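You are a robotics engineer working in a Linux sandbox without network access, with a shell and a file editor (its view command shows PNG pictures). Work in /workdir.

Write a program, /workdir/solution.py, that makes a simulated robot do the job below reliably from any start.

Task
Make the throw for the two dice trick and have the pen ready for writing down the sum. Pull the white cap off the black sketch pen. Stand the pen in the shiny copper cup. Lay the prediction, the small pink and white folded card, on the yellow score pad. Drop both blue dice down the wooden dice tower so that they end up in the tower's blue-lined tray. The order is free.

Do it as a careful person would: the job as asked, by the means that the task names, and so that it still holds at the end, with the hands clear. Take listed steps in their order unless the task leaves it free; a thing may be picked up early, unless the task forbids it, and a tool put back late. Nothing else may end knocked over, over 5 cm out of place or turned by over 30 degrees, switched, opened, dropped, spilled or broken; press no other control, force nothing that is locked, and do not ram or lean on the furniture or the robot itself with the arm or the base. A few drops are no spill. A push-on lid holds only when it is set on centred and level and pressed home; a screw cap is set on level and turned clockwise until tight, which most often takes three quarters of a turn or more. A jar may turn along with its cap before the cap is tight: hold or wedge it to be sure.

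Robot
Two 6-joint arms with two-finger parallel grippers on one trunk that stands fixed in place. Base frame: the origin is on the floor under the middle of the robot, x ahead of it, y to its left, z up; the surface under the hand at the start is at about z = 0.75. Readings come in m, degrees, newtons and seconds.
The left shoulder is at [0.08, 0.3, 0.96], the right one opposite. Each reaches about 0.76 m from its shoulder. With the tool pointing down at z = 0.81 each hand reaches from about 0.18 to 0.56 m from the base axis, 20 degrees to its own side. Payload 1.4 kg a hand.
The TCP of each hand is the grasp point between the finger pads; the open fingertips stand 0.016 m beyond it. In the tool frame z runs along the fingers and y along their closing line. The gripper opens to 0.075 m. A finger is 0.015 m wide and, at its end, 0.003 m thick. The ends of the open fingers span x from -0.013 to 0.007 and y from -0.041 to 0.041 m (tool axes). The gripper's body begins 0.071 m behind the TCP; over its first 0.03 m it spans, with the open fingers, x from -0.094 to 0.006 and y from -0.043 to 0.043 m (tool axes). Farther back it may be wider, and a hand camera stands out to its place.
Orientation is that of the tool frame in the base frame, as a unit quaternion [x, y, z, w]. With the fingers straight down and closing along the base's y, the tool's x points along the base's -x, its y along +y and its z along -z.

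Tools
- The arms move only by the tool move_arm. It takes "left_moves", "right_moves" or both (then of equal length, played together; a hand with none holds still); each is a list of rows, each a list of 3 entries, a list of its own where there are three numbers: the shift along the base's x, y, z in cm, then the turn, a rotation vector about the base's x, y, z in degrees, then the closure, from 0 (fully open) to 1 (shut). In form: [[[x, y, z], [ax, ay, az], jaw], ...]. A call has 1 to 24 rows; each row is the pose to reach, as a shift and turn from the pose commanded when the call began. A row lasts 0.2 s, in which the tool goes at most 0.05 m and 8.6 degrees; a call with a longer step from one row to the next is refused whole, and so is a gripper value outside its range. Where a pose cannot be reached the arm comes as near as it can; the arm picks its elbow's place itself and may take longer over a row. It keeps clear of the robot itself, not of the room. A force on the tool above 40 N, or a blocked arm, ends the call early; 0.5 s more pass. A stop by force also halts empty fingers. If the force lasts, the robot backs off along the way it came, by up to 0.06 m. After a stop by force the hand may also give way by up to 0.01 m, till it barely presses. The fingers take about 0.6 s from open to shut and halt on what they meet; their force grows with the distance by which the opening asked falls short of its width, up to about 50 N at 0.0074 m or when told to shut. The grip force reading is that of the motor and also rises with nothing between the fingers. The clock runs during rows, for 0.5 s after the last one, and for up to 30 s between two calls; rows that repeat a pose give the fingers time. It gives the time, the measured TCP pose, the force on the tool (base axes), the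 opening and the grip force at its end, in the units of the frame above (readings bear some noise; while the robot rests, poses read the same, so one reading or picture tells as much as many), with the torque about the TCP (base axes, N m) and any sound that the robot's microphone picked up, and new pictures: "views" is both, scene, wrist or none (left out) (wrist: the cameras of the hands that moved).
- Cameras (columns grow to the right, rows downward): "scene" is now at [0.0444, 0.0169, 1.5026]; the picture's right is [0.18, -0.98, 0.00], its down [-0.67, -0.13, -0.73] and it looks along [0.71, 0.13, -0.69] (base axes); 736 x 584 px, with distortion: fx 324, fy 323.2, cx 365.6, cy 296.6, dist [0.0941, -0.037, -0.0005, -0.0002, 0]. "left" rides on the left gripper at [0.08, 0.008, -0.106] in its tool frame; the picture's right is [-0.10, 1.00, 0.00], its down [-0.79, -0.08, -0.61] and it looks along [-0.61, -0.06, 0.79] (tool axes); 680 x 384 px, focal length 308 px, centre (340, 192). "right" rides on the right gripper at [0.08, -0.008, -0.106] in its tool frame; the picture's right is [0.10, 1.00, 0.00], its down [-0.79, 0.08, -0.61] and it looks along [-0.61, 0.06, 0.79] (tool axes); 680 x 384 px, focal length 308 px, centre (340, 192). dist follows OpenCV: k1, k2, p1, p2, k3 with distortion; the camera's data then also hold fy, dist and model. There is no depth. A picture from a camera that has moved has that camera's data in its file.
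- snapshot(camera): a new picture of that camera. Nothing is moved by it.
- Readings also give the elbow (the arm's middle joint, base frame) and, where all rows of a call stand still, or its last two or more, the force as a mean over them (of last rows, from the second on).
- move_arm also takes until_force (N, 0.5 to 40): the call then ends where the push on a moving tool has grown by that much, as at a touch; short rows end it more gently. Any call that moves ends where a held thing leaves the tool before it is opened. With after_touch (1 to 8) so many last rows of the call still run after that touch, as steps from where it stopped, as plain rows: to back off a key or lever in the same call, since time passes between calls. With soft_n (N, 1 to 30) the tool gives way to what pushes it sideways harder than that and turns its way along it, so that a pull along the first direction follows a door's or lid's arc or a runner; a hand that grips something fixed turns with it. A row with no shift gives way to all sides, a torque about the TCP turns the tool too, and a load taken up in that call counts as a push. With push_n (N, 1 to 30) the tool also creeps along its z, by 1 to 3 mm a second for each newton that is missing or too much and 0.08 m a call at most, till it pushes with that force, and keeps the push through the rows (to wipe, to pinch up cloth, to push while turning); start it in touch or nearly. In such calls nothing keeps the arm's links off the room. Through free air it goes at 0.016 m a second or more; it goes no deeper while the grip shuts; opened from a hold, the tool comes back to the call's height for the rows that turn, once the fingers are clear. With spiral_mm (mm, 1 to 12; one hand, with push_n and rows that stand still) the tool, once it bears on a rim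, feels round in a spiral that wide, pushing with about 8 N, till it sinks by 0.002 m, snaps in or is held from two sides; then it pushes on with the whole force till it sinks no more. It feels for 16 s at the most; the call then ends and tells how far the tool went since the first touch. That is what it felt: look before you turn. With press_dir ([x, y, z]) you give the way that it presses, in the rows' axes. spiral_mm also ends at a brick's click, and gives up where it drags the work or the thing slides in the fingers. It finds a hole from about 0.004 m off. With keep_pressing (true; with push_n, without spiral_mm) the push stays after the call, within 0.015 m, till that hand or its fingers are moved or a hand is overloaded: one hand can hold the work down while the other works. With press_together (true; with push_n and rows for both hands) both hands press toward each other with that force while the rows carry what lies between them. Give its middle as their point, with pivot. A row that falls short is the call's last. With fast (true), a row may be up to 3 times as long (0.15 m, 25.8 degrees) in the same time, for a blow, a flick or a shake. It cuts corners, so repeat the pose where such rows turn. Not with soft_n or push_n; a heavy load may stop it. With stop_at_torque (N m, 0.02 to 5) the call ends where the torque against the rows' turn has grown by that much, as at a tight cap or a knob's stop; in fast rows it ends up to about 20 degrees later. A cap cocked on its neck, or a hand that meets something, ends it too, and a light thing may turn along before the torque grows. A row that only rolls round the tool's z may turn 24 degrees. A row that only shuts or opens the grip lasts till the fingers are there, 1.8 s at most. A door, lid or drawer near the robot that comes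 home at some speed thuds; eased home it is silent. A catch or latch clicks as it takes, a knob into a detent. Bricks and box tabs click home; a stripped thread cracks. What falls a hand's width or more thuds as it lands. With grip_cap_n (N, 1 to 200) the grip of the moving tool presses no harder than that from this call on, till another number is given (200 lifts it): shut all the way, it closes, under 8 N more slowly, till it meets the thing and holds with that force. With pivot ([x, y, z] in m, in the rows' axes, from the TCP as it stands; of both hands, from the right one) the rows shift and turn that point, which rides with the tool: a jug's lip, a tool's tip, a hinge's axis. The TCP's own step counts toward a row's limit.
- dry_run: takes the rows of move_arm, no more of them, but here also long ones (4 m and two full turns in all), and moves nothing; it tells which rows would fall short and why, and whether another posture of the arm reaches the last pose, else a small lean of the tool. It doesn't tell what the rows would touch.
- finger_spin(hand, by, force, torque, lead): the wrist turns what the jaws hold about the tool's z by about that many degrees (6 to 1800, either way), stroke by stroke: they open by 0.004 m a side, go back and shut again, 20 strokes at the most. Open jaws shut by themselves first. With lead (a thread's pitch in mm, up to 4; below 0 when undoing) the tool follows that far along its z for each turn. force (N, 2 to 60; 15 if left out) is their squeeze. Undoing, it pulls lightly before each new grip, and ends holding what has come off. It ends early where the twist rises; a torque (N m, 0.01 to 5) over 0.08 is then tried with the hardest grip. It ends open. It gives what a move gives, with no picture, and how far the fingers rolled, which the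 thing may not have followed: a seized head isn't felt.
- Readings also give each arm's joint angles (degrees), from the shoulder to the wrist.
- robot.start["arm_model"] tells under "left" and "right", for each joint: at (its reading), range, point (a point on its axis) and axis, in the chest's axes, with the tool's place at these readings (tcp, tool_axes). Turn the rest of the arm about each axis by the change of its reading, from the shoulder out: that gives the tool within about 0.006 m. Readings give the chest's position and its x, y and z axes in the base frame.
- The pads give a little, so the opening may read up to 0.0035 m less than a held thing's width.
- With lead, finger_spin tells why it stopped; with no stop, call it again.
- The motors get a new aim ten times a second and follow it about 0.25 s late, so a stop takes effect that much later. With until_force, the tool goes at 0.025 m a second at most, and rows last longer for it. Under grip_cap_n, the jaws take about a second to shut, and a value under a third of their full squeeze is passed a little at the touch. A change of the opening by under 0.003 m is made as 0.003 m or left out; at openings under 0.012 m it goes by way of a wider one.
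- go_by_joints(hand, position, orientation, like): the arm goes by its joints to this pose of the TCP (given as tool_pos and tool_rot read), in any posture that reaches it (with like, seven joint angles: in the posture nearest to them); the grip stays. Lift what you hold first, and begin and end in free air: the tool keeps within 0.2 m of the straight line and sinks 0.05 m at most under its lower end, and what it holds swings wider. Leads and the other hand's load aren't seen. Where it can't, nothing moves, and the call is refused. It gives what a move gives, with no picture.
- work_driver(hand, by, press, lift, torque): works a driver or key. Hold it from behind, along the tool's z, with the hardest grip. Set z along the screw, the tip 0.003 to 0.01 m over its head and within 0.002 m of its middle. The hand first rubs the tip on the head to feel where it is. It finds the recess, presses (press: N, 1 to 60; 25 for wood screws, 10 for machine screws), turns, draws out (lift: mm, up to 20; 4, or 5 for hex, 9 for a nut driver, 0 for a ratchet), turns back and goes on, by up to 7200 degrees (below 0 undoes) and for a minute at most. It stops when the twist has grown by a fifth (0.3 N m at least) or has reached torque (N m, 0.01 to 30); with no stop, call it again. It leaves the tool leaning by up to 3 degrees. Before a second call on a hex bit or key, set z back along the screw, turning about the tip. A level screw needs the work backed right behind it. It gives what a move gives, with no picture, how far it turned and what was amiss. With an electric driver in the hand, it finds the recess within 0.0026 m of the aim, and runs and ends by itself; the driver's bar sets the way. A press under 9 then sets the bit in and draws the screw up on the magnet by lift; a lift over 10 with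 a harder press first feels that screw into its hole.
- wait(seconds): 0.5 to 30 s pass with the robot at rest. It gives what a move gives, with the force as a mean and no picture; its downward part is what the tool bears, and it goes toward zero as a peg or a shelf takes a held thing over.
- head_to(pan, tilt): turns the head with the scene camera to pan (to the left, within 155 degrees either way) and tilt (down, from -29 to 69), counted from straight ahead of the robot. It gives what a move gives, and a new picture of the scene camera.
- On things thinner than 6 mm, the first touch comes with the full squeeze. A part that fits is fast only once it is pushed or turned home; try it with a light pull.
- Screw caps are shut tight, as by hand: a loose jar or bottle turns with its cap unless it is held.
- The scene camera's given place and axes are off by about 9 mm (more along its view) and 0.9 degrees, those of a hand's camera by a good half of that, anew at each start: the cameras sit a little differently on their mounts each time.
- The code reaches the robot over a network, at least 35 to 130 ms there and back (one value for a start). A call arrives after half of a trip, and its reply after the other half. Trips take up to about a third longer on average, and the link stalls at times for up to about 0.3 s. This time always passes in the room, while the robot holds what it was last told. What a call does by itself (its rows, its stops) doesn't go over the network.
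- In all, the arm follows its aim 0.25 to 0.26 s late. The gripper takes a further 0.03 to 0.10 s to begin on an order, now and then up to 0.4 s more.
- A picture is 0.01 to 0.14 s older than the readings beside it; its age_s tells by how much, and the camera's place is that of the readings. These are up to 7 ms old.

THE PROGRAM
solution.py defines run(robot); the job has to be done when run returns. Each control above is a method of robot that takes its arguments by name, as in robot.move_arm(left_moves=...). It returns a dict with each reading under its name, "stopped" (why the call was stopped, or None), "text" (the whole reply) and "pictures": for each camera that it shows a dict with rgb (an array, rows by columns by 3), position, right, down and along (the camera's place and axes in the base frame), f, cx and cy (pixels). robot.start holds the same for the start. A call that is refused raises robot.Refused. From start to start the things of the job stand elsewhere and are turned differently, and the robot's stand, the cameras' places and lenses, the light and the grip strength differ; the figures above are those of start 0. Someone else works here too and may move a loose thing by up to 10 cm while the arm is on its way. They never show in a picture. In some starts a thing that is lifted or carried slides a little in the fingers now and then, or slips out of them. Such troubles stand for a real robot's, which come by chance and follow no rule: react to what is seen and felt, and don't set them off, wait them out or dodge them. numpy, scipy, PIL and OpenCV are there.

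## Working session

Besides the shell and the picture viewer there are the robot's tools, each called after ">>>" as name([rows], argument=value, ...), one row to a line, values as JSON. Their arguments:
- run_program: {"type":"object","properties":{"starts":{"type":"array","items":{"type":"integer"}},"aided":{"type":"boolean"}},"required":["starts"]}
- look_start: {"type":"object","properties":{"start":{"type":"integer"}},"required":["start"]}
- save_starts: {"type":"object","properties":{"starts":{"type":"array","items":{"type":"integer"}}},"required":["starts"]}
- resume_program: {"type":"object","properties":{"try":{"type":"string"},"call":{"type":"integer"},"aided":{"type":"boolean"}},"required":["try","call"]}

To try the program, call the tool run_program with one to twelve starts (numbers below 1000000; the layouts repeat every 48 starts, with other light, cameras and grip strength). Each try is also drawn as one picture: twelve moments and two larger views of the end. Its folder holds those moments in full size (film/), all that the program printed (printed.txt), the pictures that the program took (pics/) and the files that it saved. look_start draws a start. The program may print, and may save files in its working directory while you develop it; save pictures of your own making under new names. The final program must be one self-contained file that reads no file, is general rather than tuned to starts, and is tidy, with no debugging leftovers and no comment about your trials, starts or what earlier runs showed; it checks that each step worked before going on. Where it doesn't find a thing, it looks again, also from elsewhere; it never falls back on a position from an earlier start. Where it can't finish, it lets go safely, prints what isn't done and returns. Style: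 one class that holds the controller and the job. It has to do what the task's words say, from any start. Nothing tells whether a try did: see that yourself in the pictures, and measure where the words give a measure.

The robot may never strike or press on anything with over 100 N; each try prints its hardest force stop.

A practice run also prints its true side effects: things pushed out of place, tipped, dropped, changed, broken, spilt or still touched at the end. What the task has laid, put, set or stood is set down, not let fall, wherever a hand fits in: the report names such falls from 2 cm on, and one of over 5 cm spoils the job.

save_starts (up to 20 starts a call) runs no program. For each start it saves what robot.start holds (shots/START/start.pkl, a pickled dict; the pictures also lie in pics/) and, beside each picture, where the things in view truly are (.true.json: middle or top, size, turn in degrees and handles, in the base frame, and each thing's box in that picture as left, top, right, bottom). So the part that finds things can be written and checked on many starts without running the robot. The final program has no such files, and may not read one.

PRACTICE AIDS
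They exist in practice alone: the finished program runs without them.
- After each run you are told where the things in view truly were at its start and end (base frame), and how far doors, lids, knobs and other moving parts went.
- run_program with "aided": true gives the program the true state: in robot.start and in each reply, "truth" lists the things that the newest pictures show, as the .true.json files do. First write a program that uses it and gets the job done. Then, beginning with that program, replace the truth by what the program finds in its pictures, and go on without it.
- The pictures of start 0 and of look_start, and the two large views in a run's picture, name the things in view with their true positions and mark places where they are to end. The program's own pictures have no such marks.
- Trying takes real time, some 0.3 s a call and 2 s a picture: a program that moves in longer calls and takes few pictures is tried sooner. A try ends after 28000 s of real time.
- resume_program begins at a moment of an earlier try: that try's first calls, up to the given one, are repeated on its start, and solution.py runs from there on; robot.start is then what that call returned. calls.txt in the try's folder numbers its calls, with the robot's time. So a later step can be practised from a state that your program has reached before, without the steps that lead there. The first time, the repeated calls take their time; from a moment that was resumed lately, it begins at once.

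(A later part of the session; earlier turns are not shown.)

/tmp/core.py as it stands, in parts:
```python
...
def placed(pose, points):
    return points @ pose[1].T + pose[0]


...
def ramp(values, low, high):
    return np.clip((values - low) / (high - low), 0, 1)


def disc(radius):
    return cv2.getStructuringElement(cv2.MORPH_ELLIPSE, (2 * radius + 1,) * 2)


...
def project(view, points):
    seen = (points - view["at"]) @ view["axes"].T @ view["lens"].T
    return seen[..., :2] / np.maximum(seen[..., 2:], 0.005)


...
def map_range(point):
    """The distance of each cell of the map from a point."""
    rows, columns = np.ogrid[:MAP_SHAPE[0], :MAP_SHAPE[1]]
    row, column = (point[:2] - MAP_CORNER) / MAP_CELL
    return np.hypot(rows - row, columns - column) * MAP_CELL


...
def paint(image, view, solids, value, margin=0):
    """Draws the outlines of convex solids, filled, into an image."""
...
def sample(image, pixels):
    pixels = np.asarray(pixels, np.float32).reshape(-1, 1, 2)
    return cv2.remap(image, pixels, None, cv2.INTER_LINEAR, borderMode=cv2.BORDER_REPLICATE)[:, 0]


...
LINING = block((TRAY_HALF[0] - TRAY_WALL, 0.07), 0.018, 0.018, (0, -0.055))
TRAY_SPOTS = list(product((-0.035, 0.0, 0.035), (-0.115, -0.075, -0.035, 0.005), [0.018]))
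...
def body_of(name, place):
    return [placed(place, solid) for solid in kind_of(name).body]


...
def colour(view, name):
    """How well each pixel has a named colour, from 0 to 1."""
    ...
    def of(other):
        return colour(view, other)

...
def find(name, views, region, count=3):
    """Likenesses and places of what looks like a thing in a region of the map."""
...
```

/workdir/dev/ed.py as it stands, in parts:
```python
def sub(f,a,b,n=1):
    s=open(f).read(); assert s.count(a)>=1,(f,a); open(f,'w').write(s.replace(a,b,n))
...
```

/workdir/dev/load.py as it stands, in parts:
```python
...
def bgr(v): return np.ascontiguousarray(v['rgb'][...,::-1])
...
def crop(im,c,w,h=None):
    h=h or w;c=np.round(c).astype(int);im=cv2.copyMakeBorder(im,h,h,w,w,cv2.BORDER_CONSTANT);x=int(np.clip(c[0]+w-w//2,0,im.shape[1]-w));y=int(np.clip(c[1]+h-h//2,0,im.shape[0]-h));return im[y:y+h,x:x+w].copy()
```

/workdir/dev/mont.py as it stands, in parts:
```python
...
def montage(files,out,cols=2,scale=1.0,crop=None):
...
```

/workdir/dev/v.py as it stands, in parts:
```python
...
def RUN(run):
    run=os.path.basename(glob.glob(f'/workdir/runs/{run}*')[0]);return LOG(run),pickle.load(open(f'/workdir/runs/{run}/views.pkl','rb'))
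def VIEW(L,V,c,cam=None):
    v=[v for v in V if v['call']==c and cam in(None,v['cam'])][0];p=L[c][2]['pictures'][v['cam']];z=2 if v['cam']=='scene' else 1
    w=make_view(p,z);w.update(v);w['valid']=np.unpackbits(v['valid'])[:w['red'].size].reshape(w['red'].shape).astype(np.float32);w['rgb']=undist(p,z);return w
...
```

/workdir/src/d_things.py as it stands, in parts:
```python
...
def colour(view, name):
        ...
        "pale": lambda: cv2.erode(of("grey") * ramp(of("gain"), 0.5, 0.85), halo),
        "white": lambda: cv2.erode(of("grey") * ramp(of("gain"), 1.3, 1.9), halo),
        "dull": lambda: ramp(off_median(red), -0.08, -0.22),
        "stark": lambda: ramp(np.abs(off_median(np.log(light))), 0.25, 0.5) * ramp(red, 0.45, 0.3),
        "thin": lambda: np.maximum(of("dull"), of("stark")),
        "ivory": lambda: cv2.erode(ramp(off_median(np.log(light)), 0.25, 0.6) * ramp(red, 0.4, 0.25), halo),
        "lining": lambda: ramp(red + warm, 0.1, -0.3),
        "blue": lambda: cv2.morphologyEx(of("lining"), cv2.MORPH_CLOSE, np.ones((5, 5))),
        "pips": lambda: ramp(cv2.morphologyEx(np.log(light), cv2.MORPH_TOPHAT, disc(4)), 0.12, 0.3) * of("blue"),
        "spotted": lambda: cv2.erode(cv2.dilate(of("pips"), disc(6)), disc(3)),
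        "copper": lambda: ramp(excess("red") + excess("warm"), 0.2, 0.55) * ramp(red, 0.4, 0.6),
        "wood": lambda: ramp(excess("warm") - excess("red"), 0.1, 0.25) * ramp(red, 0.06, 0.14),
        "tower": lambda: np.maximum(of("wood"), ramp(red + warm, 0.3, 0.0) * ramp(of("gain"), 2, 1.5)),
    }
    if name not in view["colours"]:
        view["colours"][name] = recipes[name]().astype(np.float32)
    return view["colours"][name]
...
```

View /workdir/view/a.png

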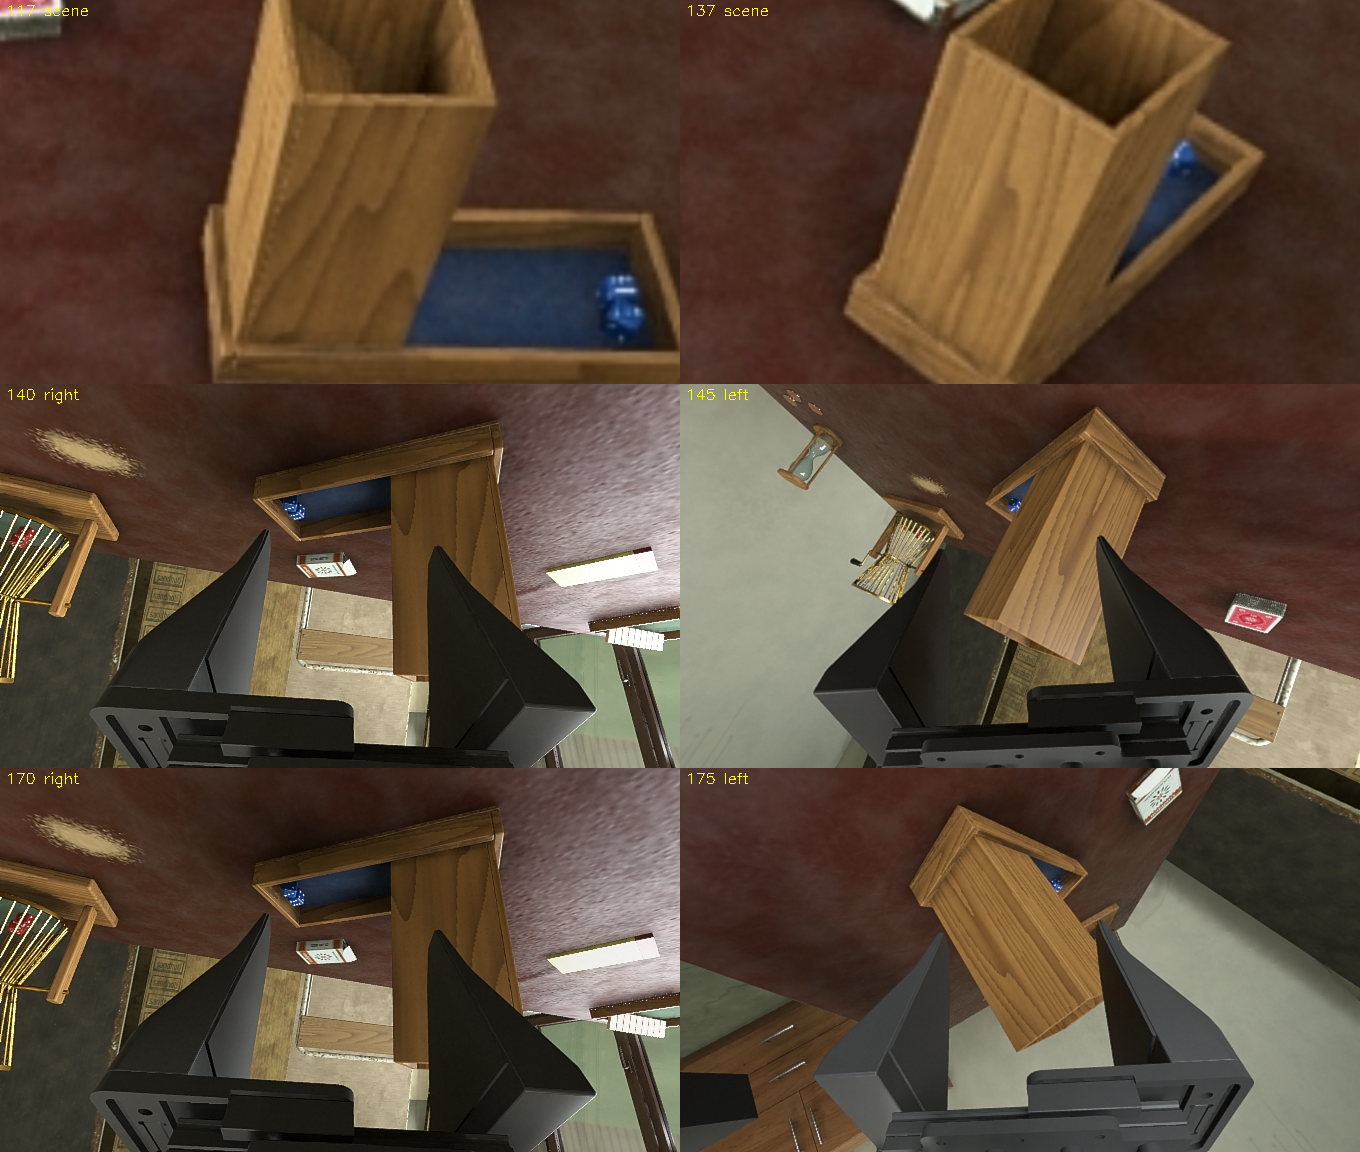

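```bash
cd /workdir; cat > dev/t_count2.py <<'E'
"""collects crops of views that show the tray with a known number of dice"""
exec(open('/workdir/dev/v.py').read().split("if __name__")[0])
import re
out=[]
for d in sorted(glob.glob('/workdir/runs/04[6-9]_*')+glob.glob('/workdir/runs/05[45]_*')):
    if not os.path.exists(d+'/dev.txt') or not os.path.exists(d+'/views.pkl'): continue
    t=open(d+'/dev.txt').read();run=os.path.basename(d)
    drops=[int(m) for m in re.findall(r'> drop_die \w+ #(\d+)',t)]
    if len(drops)!=2: print('skip',run,drops);continue
    pr=open(d+'/printed.txt').read()
    ok='NOT done: both' not in pr or run=='055_start28841'
    surveys=[int(m) for m in re.findall(r'> survey  #(\d+)',t)]
    s1=min(s for s in surveys if s>drops[0]);s2=min(s for s in surveys if s>drops[1])
    two=[int(m) for m in re.findall(r'dice_in_tray view(\d+)',t)]
    L,V=RUN(run)
    last=None;n1=n2=0
    for v in V:
        c=v['call']
        if 'tower' in v['places']: last=v['places']['tower']
        if last is None: continue
        if s1<c<drops[1]+3: n=1
        elif c in two and ok and c>s2: n=2
        else: continue
        if v['cam']=='scene' and (n1 if n==1 else n2)>=2: continue
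        w=VIEW(L,V,c,v['cam'])
        pts=placed(last,np.array(TRAY_SPOTS))
        if ((pts-w['at'])@w['axes'][2]).min()<0.1: continue
        u=project(w,pts);H,W=w['red'].shape
        if u.min()<0 or u[:,0].max()>W or u[:,1].max()>H or sample(w['valid'],u).mean()<0.6: continue
        if v['cam']=='scene':
            n1+=n==1;n2+=n==2
        lo=np.maximum(u.min(axis=0).astype(int)-70,0);hi=u.max(axis=0).astype(int)+70
        k={x:np.ascontiguousarray(w[x][lo[1]:hi[1],lo[0]:hi[0]]) for x in('red','warm','light','valid','rgb')}
        lens=w['lens'].copy();lens[:2,2]-=lo
        k.update(lens=lens,at=w['at'],axes=w['axes'],zoom=w['zoom'],cam=v['cam'],call=c,run=run,n=n,tower=last)
        out.append(k)
    print(run,len(out),flush=True)
pickle.dump(out,open('/tmp/trays.pkl','wb'))
E
time python3 dev/t_count2.py | tail -15; df -h /tmp | tail -1
```

```text
054_start24021 100
054_start24029 105
054_start24032 123
054_start24044 128
054_start24049 134
054_start24071 139
054_start24079 148
055_start28802 154
055_start28806 160
055_start28808 165
055_start28815 176
055_start28825 182
055_start28838 187
055_start28839 193
055_start28841 214
/dev/vda        252G   20G   62G  25% /
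real	0m30.324s
user	0m26.787s
sys	0m6.016s
```

```bash
cd /workdir; grep -n "lay_card" runs/055_start28839/dev.txt | head -2; awk '/> lay_card/{c++} c>=1' runs/055_start28839/dev.txt | head -60 | cut -c1-170
```

```text
261: > lay_card  #163
293: > lay_card  #183
 > lay_card  #163
  > need pad card #163
  > inspect card #163
   travel left [424, 117, 885]h-26t0 ->  err [-0.3, -0.4, 0.7] F [-2.8, 1.6, -0.4] #163 0.2s
   hand_view left True -> view164 play [-0.1, -0.0, -0.0, -0.0, 0.0, 0.2] #164 0.5s
   locate card [view164,view165]  -> True [450, 113, 750]h-136 q=0.91 #165 1.0s
  plan_pick card [450, 113, 750]h-136 [84]  -> [left,[6, 0, 23]h-180t42]  #165 0.3s
  > pick_up card [84] left [6, 0, 23]h-180t42 #166
   grip left 0.048 -> 0.0478  #166 0.0s
   travel left [445, 109, 823]h44t42 ->  err [-1.1, 0.3, -0.8] F [2.6, -0.5, 0.2] #167 0.1s
   hand_view left True -> view168 play [0.0, 0.1, 0.1, 0.0, -0.0, 0.0] #168 0.6s
   locate card [view168,view169] -> False [450, 113, 750]h-136 q=0.42 #169 1.5s
   glide left [445, 109, 813]h44t42 ->  err [-1.2, -0.5, -0.4] F [0.4, -0.2, 1.6] #170 0.0s
   glide left [445, 109, 788]h44t42 ->  err [-1.2, 0.2, 1.0] F [-0.2, -1.1, 1.8] #171 0.0s
   hand_view left False -> view172 play [0.0, 0.1, 0.1, 0.0, -0.0, 0.0] #172 0.0s
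   locate card [view172,view173] -> False [450, 113, 750]h-136 q=0.08 #173 1.7s
   > close_on left card [445, 109, 773]h44t42 #174
    glide left [445, 109, 773]h44t42 0.25 ->  err [-2.2, 0.4, -0.0] F [-1.7, 1.7, 1.3] #174 0.0s
    grip left 0 -> 0  #175 0.0s
    grip left 0.048 -> 0.0483  #176 0.0s
    glide left [445, 109, 823]h44t42 ->  err [2.1, -1.5, 1.3] F [3.1, -1.0, -1.5] #177 0.0s
TROUBLE the left hand missed the card #177
 > clear_up  #178
 > survey  #181
  locate tower [view182] -> True [678, -251, 750]h17 q=0.74 #182 4.0s
  locate cup [view182] -> True [433, 251, 750]h0 q=0.84 #182 0.2s
  locate pad [view182] -> True [674, 222, 750]h-26 q=0.89 #182 0.4s
  locate first die [view182] -> False - #182 0.6s
  locate second die [view182] -> False - #182 0.6s
  locate pen [view182] -> True [395, 34, 750]h94 q=0.71 #182 2.2s
  locate card [view182] -> True [508, 174, 750]h-104 q=0.88 #182 1.0s
 dice_in_tray view182 -> [[0.721, -0.356, 0.75],[0.666, -0.264, 0.75]]  #182 0.6s
 > lay_card  #183
  > need pad card #183
  > inspect card #183
   travel left [482, 174, 885]h-16t0 ->  err [1.0, -0.5, 1.1] F [-5.7, 2.5, 0.0] #183 0.1s
   hand_view left True -> view184 play [-0.0, -0.1, -0.1, -0.0, -0.0, 0.2] #184 0.5s
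   locate card [view184,view185]  -> True [507, 175, 750]h-104 q=0.89 #185 1.3s
  plan_pick card [507, 175, 750]h-104 [84]  -> [left,[6, 0, 23]h-180t42]  #185 0.2s
  > pick_up card [84] left [6, 0, 23]h-180t42 #186
   grip left 0.048 -> 0.0483  #186 0.0s
   travel left [505, 169, 823]h76t42 ->  err [0.7, 1.0, 0.9] F [4.6, -2.2, 0.3] #187 0.1s
   hand_view left True -> view188 play [0.1, -0.0, -0.0, 0.0, -0.0, 0.1] #188 0.5s
   locate card [view188,view189] -> False [507, 175, 750]h-104 q=0.24 #189 1.5s
   glide left [505, 169, 813]h76t42 ->  err [-0.8, 0.2, -0.2] F [2.0, -0.3, 0.6] #190 0.0s
   glide left [505, 169, 788]h76t42 ->  err [-1.0, 0.3, 0.8] F [0.4, -0.3, 1.4] #191 0.0s
   hand_view left False -> view192 play [0.1, -0.0, -0.0, 0.0, -0.0, 0.1] #192 0.0s
   locate pad [view192,view193] -> False [674, 222, 750]h-26 q=0.25 #193 1.2s
   locate card [view192,view193] -> False [507, 175, 750]h-104 q=0.04 #193 1.6s
   > close_on left card [505, 169, 773]h76t42 #194
    glide left [505, 169, 773]h76t42 0.25 ->  err [0.7, -0.5, 1.2] F [-5.0, 3.0, 0.8] #194 0.0s
    grip left 0 -> 0.0092  #195 0.0s
   glide left [505, 169, 823]h76t42 ->  err [-0.3, 0.8, -2.5] F [5.1, -3.0, -1.8] #196 0.0s
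  > bring_to left pad  #197
   travel left [668, 223, 833]h-15t42 ->  err [-1.4, 1.3, 1.2] F [2.3, -1.1, 1.9] #197 0.1s
   hand_view left True -> view198 play [0.2, -0.1, -0.1, -0.1, -0.2, 0.0] #198 0.6s
   locate pad [view198,view199] -> True [671, 219, 750]h-25 q=0.93 #199 0.9s
   glide left [665, 221, 833]h-15t42 ->  err [1.1, 0.5, 0.4] F [5.1, -0.6, -0.6] #200 0.0s
   glide left [665, 221, 795]h-15t42 ->  err [-0.9, -0.0, -1.5] F [4.2, 0.1, 0.9] #201 0.0s
   hand_view left False -> view202 play [0.2, -0.1, -0.1, -0.1, -0.2, 0.0] #202 0.0s
```

```bash
cd /workdir; python3 dev/v.py 055_start28839 168 168:pale 169::card 172 188 188:pale 192 192:pale
```

```text
(no output)
```

View /workdir/view/a.png

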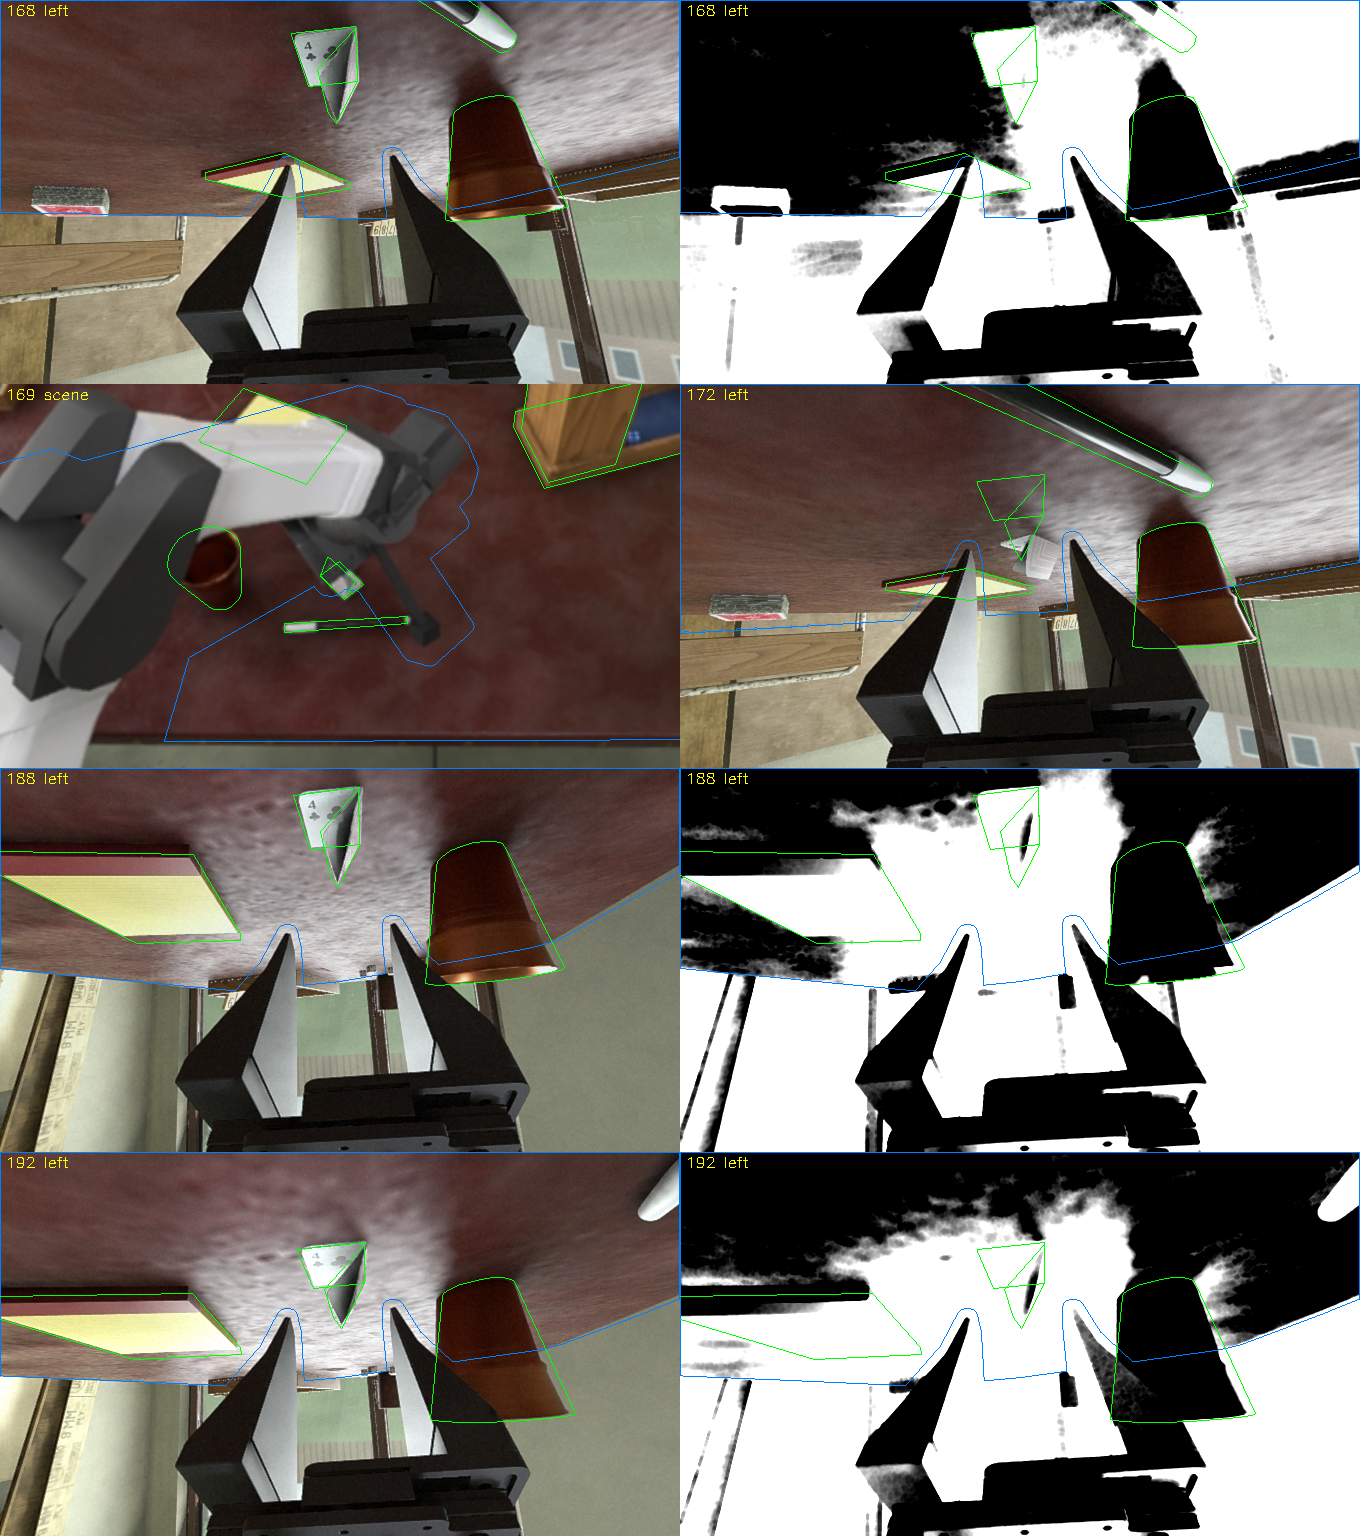

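```bash
cd /workdir; cat > dev/t_count3.py <<'E'
exec(open('/workdir/dev/v.py').read().split("if __name__")[0])
D=pickle.load(open('/tmp/trays.pkl','rb'));area=map_range(np.array([.35,0]))<.57
def prep(w):
    w={**w,'colours':{},'grounds':{}}
    up=np.vstack([LINING,LINING+[0,.02,0]])
    tray=paint(np.zeros_like(w['valid']),w,[placed(w['tower'],up)],1,6)
    return {**w,'valid':w['valid']*tray*(colour(w,'blue')>.5)}
res=[]
for i,w in enumerate(D):
    v=prep(w);q1,p=max(find('throw',[v],area,2),key=first,default=(0,None));row=[q1]
    for m in (3,1,0):
        if p is None: row.append(0);continue
        u={**v,'valid':paint(v['valid'].copy(),v,body_of('throw',p),0,m)}
        row.append(max(find('throw',[u],area,2),key=first,default=(0,None))[0])
    left=[0,0,0]
    if p is not None:
        a=paint(np.zeros_like(v['valid']),v,body_of('throw',p),1,0).sum()
        left=[(colour(v,'spotted')*paint(v['valid'].copy(),v,body_of('throw',p),0,m)).sum()/a for m in (2,0)]+[(colour(v,'spotted')*v['valid']).sum()/a]
    res.append((w['n'],w['cam'],w['run'],w['call'],i,np.round(row+left,2)))
pickle.dump(res,open('/tmp/trayres.pkl','wb'))
for n in (1,2):
    R=[r for r in res if r[0]==n];print('n',n,len(R))
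    R.sort(key=lambda r:r[5][1]+r[5][5],reverse=n==1)
    for r in R[:(14 if n==1 else 45)]: print(*r[1:])
E
time python3 dev/t_count3.py
```

```text
n 1 87
scene 048_start19207 56 15 [0.7  0.   0.   0.43 0.03 0.2  1.12]
scene 055_start28808 93 161 [0.58 0.   0.   0.   0.01 0.19 0.98]
scene 048_start19205 65 9 [0.59 0.   0.   0.44 0.   0.18 1.04]
scene 049_start19224 64 61 [0.69 0.   0.   0.46 0.05 0.18 1.04]
scene 048_start19205 52 8 [0.6  0.   0.   0.46 0.   0.16 1.01]
scene 048_start19207 53 13 [0.73 0.   0.   0.45 0.02 0.16 1.08]
scene 055_start28808 76 160 [0.57 0.   0.   0.   0.01 0.16 0.93]
scene 055_start28838 92 183 [0.7  0.   0.   0.42 0.01 0.13 1.01]
scene 049_start19224 54 60 [0.7  0.   0.   0.   0.   0.12 0.98]
scene 055_start28806 55 155 [0.67 0.   0.   0.44 0.   0.12 1.02]
scene 055_start28825 102 178 [0.61 0.   0.42 0.38 0.05 0.11 0.75]
scene 055_start28806 52 154 [0.67 0.   0.   0.44 0.   0.1  0.99]
scene 049_start19221 64 50 [0.66 0.   0.   0.45 0.   0.09 0.84]
scene 049_start19222 55 52 [0.76 0.   0.   0.   0.   0.09 1.01]
n 2 127
scene 054_start24079 142 143 [0 0 0 0 0 0 0]
left 055_start28841 249 206 [0.51 0.   0.   0.   0.   0.   0.62]
scene 055_start28841 137 198 [0.47 0.   0.   0.   0.   0.01 0.45]
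left 055_start28841 175 202 [0.5  0.   0.   0.   0.   0.01 0.64]
left 055_start28841 281 208 [0.46 0.   0.   0.   0.   0.01 0.72]
left 055_start28841 318 210 [0.49 0.   0.   0.   0.   0.01 0.61]
left 054_start24032 235 117 [0.47 0.   0.   0.   0.   0.02 0.57]
left 054_start24032 289 120 [0.46 0.   0.   0.   0.   0.02 0.56]
scene 055_start28815 94 167 [0.81 0.   0.   0.   0.   0.02 0.76]
scene 055_start28815 129 170 [0.8  0.   0.   0.   0.   0.02 0.76]
left 055_start28841 145 200 [0.47 0.   0.   0.   0.   0.02 0.73]
left 055_start28841 200 204 [0.51 0.   0.   0.   0.   0.02 0.66]
right 054_start24032 140 109 [0.73 0.   0.   0.   0.   0.03 0.65]
right 054_start24032 230 116 [0.8  0.   0.   0.   0.   0.03 0.68]
left 055_start28841 389 212 [0.47 0.   0.   0.   0.   0.03 0.78]
right 054_start24032 355 122 [0.79 0.   0.   0.   0.   0.04 0.71]
scene 054_start24079 119 141 [0.78 0.   0.   0.   0.   0.04 0.67]
right 054_start24032 200 114 [0.79 0.   0.   0.   0.   0.05 0.7 ]
right 054_start24032 284 119 [0.65 0.   0.   0.   0.   0.05 0.89]
right 055_start28815 208 175 [0.85 0.   0.   0.   0.02 0.06 0.96]
scene 054_start24032 137 108 [0.56 0.   0.   0.   0.   0.07 0.72]
scene 054_start24032 167 111 [0.57 0.   0.   0.   0.   0.07 0.72]
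right 055_start28815 198 173 [0.85 0.   0.   0.   0.03 0.07 0.97]
right 055_start28815 97 168 [0.84 0.   0.   0.   0.01 0.08 0.99]
right 055_start28815 132 171 [0.84 0.   0.   0.   0.02 0.08 0.98]
left 054_start24032 145 110 [0.73 0.   0.   0.   0.   0.09 0.99]
left 054_start24032 175 113 [0.69 0.   0.   0.   0.   0.1  1.  ]
right 055_start28841 394 213 [0.58 0.   0.   0.37 0.01 0.14 1.12]
left 054_start24032 205 115 [0.68 0.   0.   0.53 0.   0.16 1.11]
right 055_start28841 384 211 [0.52 0.   0.   0.37 0.01 0.16 1.13]
right 054_start24032 170 112 [0.52 0.   0.   0.45 0.05 0.23 1.1 ]
right 055_start28841 140 199 [0.39 0.   0.38 0.37 0.06 0.32 1.3 ]
right 055_start28841 244 205 [0.4  0.   0.39 0.39 0.04 0.32 1.3 ]
right 055_start28841 276 207 [0.38 0.   0.19 0.38 0.05 0.32 1.29]
right 055_start28841 195 203 [0.4  0.   0.39 0.38 0.05 0.33 1.32]
right 055_start28841 313 209 [0.39 0.   0.39 0.38 0.06 0.34 1.33]
scene 054_start24049 145 130 [0.33 0.18 0.18 0.18 0.19 0.2  0.53]
left 055_start28815 102 169 [0.83 0.23 0.23 0.23 0.14 0.19 0.71]
left 055_start28815 137 172 [0.84 0.22 0.22 0.22 0.21 0.24 0.77]
right 055_start28841 170 201 [0.38 0.15 0.2  0.34 0.09 0.34 1.31]
scene 054_start24049 168 132 [0.35 0.36 0.15 0.14 0.13 0.14 0.23]
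scene 049_start19220 133 47 [0.66 0.29 0.29 0.29 0.16 0.22 0.94]
scene 049_start19220 116 46 [0.63 0.25 0.25 0.25 0.17 0.27 0.99]
right 054_start24032 250 118 [0.52 0.41 0.4  0.38 0.07 0.15 0.87]
right 054_start24032 351 121 [0.5  0.41 0.4  0.39 0.08 0.16 0.87]
real	2m14.167s
user	2m8.720s
sys	0m4.278s
```

```bash
cd /workdir; grep -n "dice_in_tray\|drop_die" runs/055_start28815/dev.txt | cut -c1-150; python3 dev/v.py 055_start28815 64:-:tower:2 94:-:tower:2 97:- 102:- 132:- 137:- 2>&1 | tail -1; grep -n "survey\|locate tower" runs/055_start28815/dev.txt | cut -c1-100 | head -20
```

```text
54:  > drop_die left #32
108:  > drop_die left #71
137: dice_in_tray view94 -> [[0.597, -0.09, 0.75]]  #94 0.4s
142: dice_in_tray view97 -> [[0.593, -0.091, 0.75]]  #97 0.3s
147: dice_in_tray view102 -> [[0.596, -0.093, 0.75],[0.668, -0.042, 0.75]]  #102 0.8s
189: dice_in_tray view129 -> [[0.598, -0.091, 0.75]]  #129 0.3s
194: dice_in_tray view132 -> [[0.594, -0.092, 0.75]]  #132 0.2s
199: dice_in_tray view137 -> [[0.598, -0.093, 0.75],[0.604, -0.047, 0.75]]  #137 0.7s
281: dice_in_tray view195 -> [[0.595, -0.092, 0.75]]  #195 0.3s
286: dice_in_tray view198 -> [[0.592, -0.093, 0.75]]  #198 0.3s
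291: dice_in_tray view203 -> [[0.594, -0.094, 0.75],[0.645, -0.052, 0.75]]  #203 0.8s
299: dice_in_tray view208 -> [[0.592, -0.093, 0.75]]  #208 0.2s
IndexError: list index out of range
3: > survey  #4
4:  locate tower [view4] -> True [622, -66, 750]h-8 q=0.70 #4 6.9s
19: > survey  #14
20:  locate tower [view15] -> True [621, -66, 750]h-9 q=0.70 #15 7.2s
59:    locate tower [view33,view34] -> True [619, -69, 750]h-7 q=0.76 #34 5.1s
63:    locate tower [view41,view42] -> True [619, -69, 750]h-7 q=0.77 #42 7.5s
75: > survey  #52
76:  locate tower [view56] -> True [621, -66, 750]h-9 q=0.70 #56 7.3s
113:    locate tower [view72,view73] -> True [620, -68, 750]h-7 q=0.76 #73 4.4s
117:    locate tower [view79,view80] -> True [620, -68, 750]h-7 q=0.76 #80 7.2s
129: > survey  #90
130:  locate tower [view94] -> True [621, -66, 750]h-9 q=0.70 #94 7.4s
141: locate tower [view97] -> True [620, -68, 750]h-8 q=0.82 #97 4.8s
146: locate tower [view102] -> True [620, -67, 750]h-8 q=0.78 #102 4.6s
181: > survey  #128
182:  locate tower [view129] -> True [621, -65, 750]h-10 q=0.69 #129 7.4s
193: locate tower [view132] -> True [621, -70, 750]h-8 q=0.82 #132 4.5s
198: locate tower [view137] -> True [621, -67, 750]h-8 q=0.77 #137 3.2s
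272: > survey  #194
273:  locate tower [view195] -> True [619, -67, 750]h-9 q=0.69 #195 4.6s
```

```bash
cd /workdir; python3 dev/v.py 055_start28815 56:-:tower:2 94:-:tower:2 97:- 102:- 137:- 203:-
```

```text
(no output)
```

View /workdir/view/a.png

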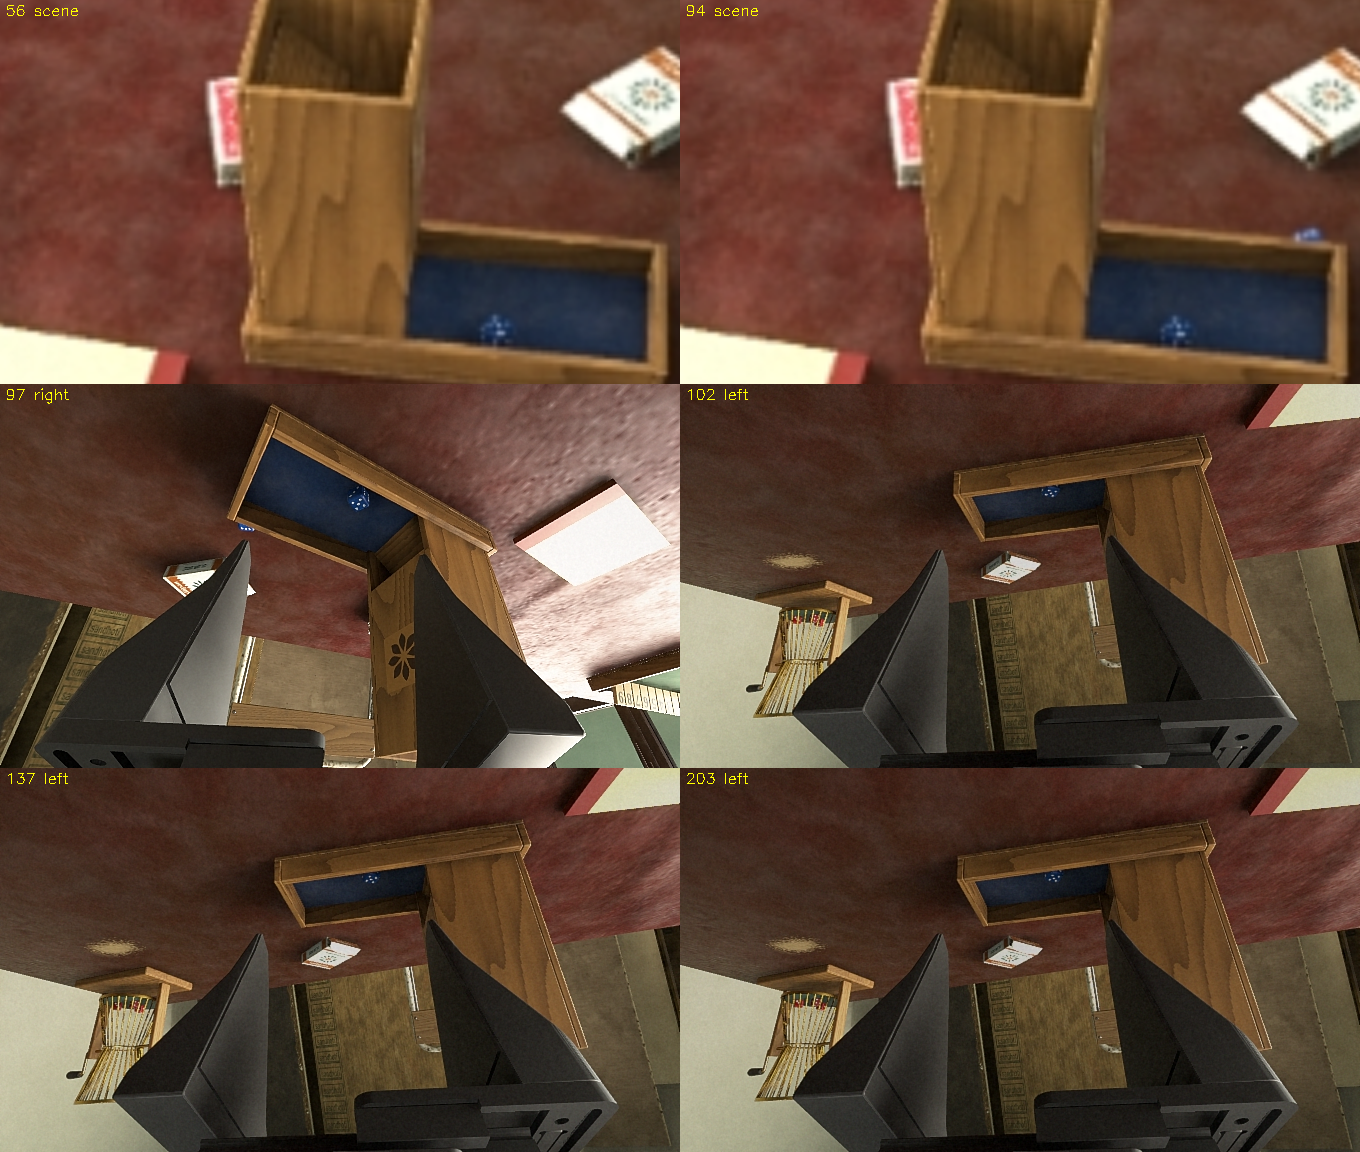

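```bash
cd /workdir; cat > dev/t_count4.py <<'E'
exec(open('/workdir/dev/v.py').read().split("if __name__")[0])
D=pickle.load(open('/tmp/trays.pkl','rb'));res=pickle.load(open('/tmp/trayres.pkl','rb'))
ims=[];seen={}
for r in res:
    if r[0]==2: seen.setdefault(r[2],[]).append(r)
for run,R in seen.items():
    best=max(R,key=lambda r:r[5][1]);w=D[best[4]]
    c=project(w,placed(w['tower'],LINING.mean(axis=0)))
    im=cv2.resize(crop(bgr(w),c,150,110),None,fx=1.5,fy=1.5,interpolation=cv2.INTER_CUBIC);im=cv2.convertScaleAbs(im,alpha=1.5)
    cv2.putText(im,f"{run[-5:]} {best[3]} {best[5][0]} {best[5][1]}",(2,12),0,.42,(0,255,255));ims.append(im)
montage(ims,'view/a.png',6)
E
python3 dev/t_count4.py
```

```text
(no output)
```

View /workdir/view/a.png

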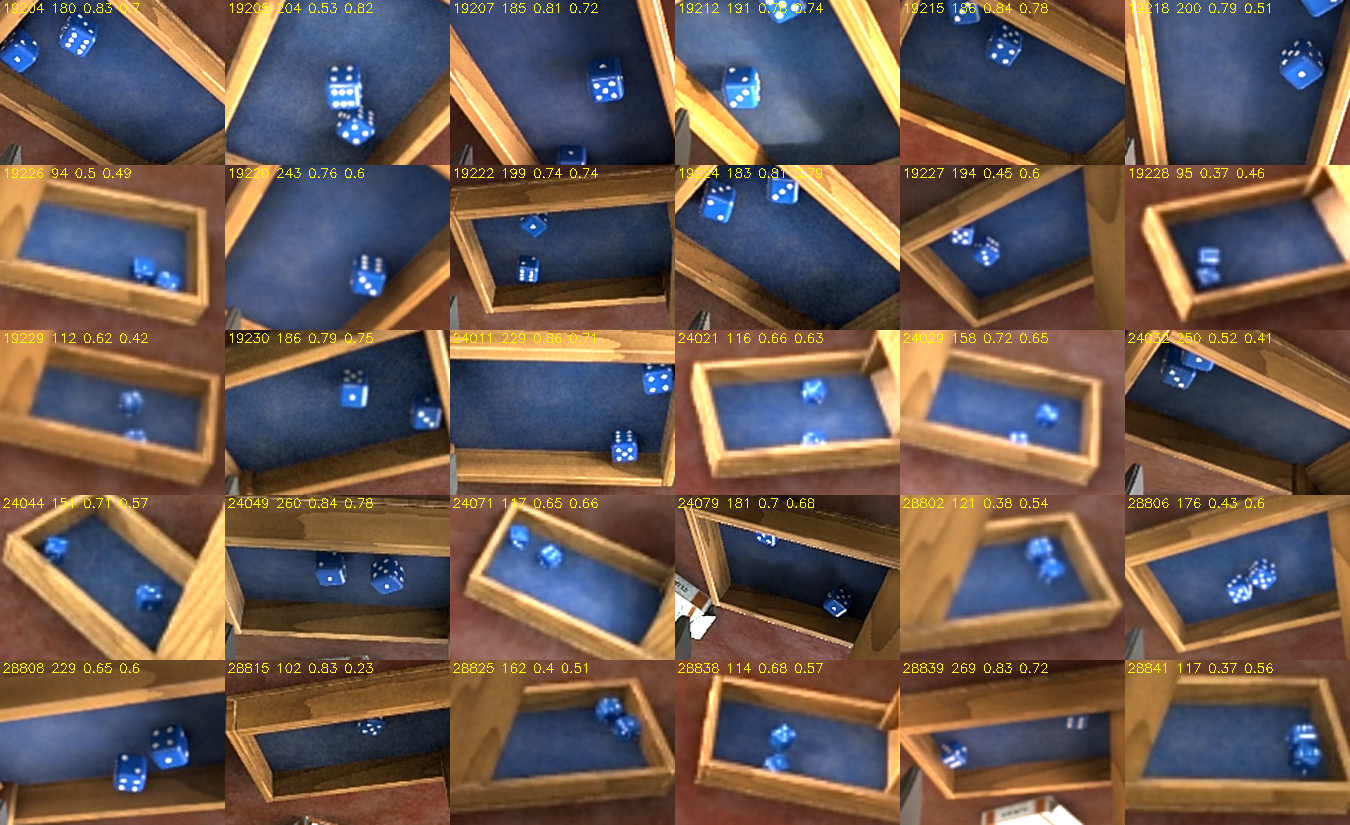

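```bash
cd /workdir; cp -r src /tmp/src_bak8; cat dev/ed.py; cat > /tmp/e1.py <<'E'
exec(open('/workdir/dev/ed.py').read())
sub(D,'''"pips": lambda: ramp(cv2.morphologyEx(np.log(light), cv2.MORPH_TOPHAT, disc(4)), 0.12, 0.3) * of("blue"),''',
'''"pips": lambda: ramp(cv2.morphologyEx(np.log(light + 20), cv2.MORPH_TOPHAT, disc(4)), 0.1, 0.24) * of("blue"),''')
E
python3 /tmp/e1.py; cat > dev/t_count3.py <<'E'
exec(open('/workdir/dev/v.py').read().split("if __name__")[0])
D=pickle.load(open('/tmp/trays.pkl','rb'));area=map_range(np.array([.35,0]))<.57
def prep(w):
    w={**w,'colours':{},'grounds':{}}
    up=np.vstack([LINING,LINING+[0,.02,0]])
    tray=paint(np.zeros_like(w['valid']),w,[placed(w['tower'],up)],1,6)
    return {**w,'valid':w['valid']*tray*(colour(w,'blue')>.5)}
res=[]
for i,w in enumerate(D):
    v=prep(w);row=[];n=1 if '28815' in w['run'] else w['n']
    for k in range(n+1):
        q,p=max(find('throw',[v],area,2),key=first,default=(0,None));row.append(round(float(q),2))
        if p is not None: paint(v['valid'],v,body_of('throw',p),0,3)
    res.append((n,w['cam'],w['run'],w['call'],i,row))
pickle.dump(res,open('/tmp/trayres2.pkl','wb'))
print('false:',sorted([(r[5][-1],r[2][-5:],r[3]) for r in res if r[5][-1]>0])[::-1][:15])
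print('true low:',sorted([(q,r[2][-5:],r[3],r[1]) for r in res for q in r[5][:-1] if 0<q<.42]))
print('missed',sum(q==0 for r in res for q in r[5][:-1]),'of',sum(r[0] for r in res))
E
time python3 dev/t_count3.py
```

```text
def sub(f,a,b,n=1):
    s=open(f).read(); assert s.count(a)>=1,(f,a); open(f,'w').write(s.replace(a,b,n))
def swap(f,a,b,new):
    s=open(f).read();i=s.index(a);j=s.index(b,i+1) if b else len(s);open(f,'w').write(s[:i]+new+s[j:])
A,B,C,D,E,F,G=['/workdir/src/'+x for x in 'a_head.py b_geom.py c_vision.py d_things.py e_core.py f_motion.py g_skills.py'.split()]
false: [(0.46, '19228', 215), (0.43, '24032', 351), (0.43, '24032', 250), (0.35, '24049', 168)]
true low: [(0.14, '24049', 145, 'scene'), (0.15, '28841', 170, 'right'), (0.26, '24049', 145, 'scene'), (0.27, '19220', 116, 'scene'), (0.29, '19230', 56, 'right'), (0.31, '19220', 133, 'scene'), (0.33, '28825', 256, 'right'), (0.34, '19220', 56, 'scene'), (0.34, '24049', 168, 'scene'), (0.35, '19220', 79, 'right'), (0.35, '24049', 79, 'scene'), (0.36, '24049', 104, 'scene'), (0.36, '24071', 138, 'scene'), (0.37, '19228', 215, 'right'), (0.37, '24049', 168, 'scene'), (0.37, '28841', 117, 'scene'), (0.38, '19228', 57, 'left'), (0.38, '19228', 95, 'scene'), (0.38, '19228', 125, 'scene'), (0.38, '28802', 232, 'right'), (0.39, '19218', 142, 'scene'), (0.39, '19220', 53, 'scene'), (0.39, '24021', 228, 'right'), (0.39, '24071', 138, 'scene'), (0.39, '28802', 121, 'scene'), (0.4, '19218', 113, 'scene'), (0.4, '28825', 162, 'scene'), (0.41, '19226', 187, 'right'), (0.41, '24021', 137, 'scene'), (0.41, '24032', 250, 'right'), (0.41, '28841', 170, 'right')]
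missed 49 of 332
real	1m13.422s
user	1m12.127s
sys	0m2.601s
```

```bash
cd /workdir; cat > dev/t_count5.py <<'E'
exec(open('/workdir/dev/t_count3.py').read().split("res=[]")[0])
ims=[]
for a in sys.argv[1:]:
    run,c=a.split(':');w=[w for w in D if run in w['run'] and w['call']==int(c)][0]
    v=prep(w);im=cv2.resize(bgr(w),None,fx=2,fy=2,interpolation=cv2.INTER_CUBIC);sp=cv2.resize(cv2.cvtColor(np.uint8(colour(v,'spotted')*v['valid']*195+60*v['valid']),8),None,fx=2,fy=2)
    for k in range(3):
        q,p=max(find('throw',[v],area,2),key=first,default=(0,None))
        if p is None: break
        h=cv2.convexHull(np.int32((project(w,body_of('throw',p)[0])+.5)*2))
        for x in (im,sp): cv2.polylines(x,[h],True,[(0,255,0),(0,255,255),(0,0,255)][k])
        paint(v['valid'],v,body_of('throw',p),0,3)
    ctr=project(w,placed(w['tower'],LINING.mean(axis=0)))*2
    ims+=[crop(im,ctr,340,260),crop(sp,ctr,340,260)]
montage(ims,'view/a.png',4)
E
python3 dev/t_count5.py 19228:215 24032:250 24049:168 24049:145 19220:116 28815:102
```

```text
(no output)
```

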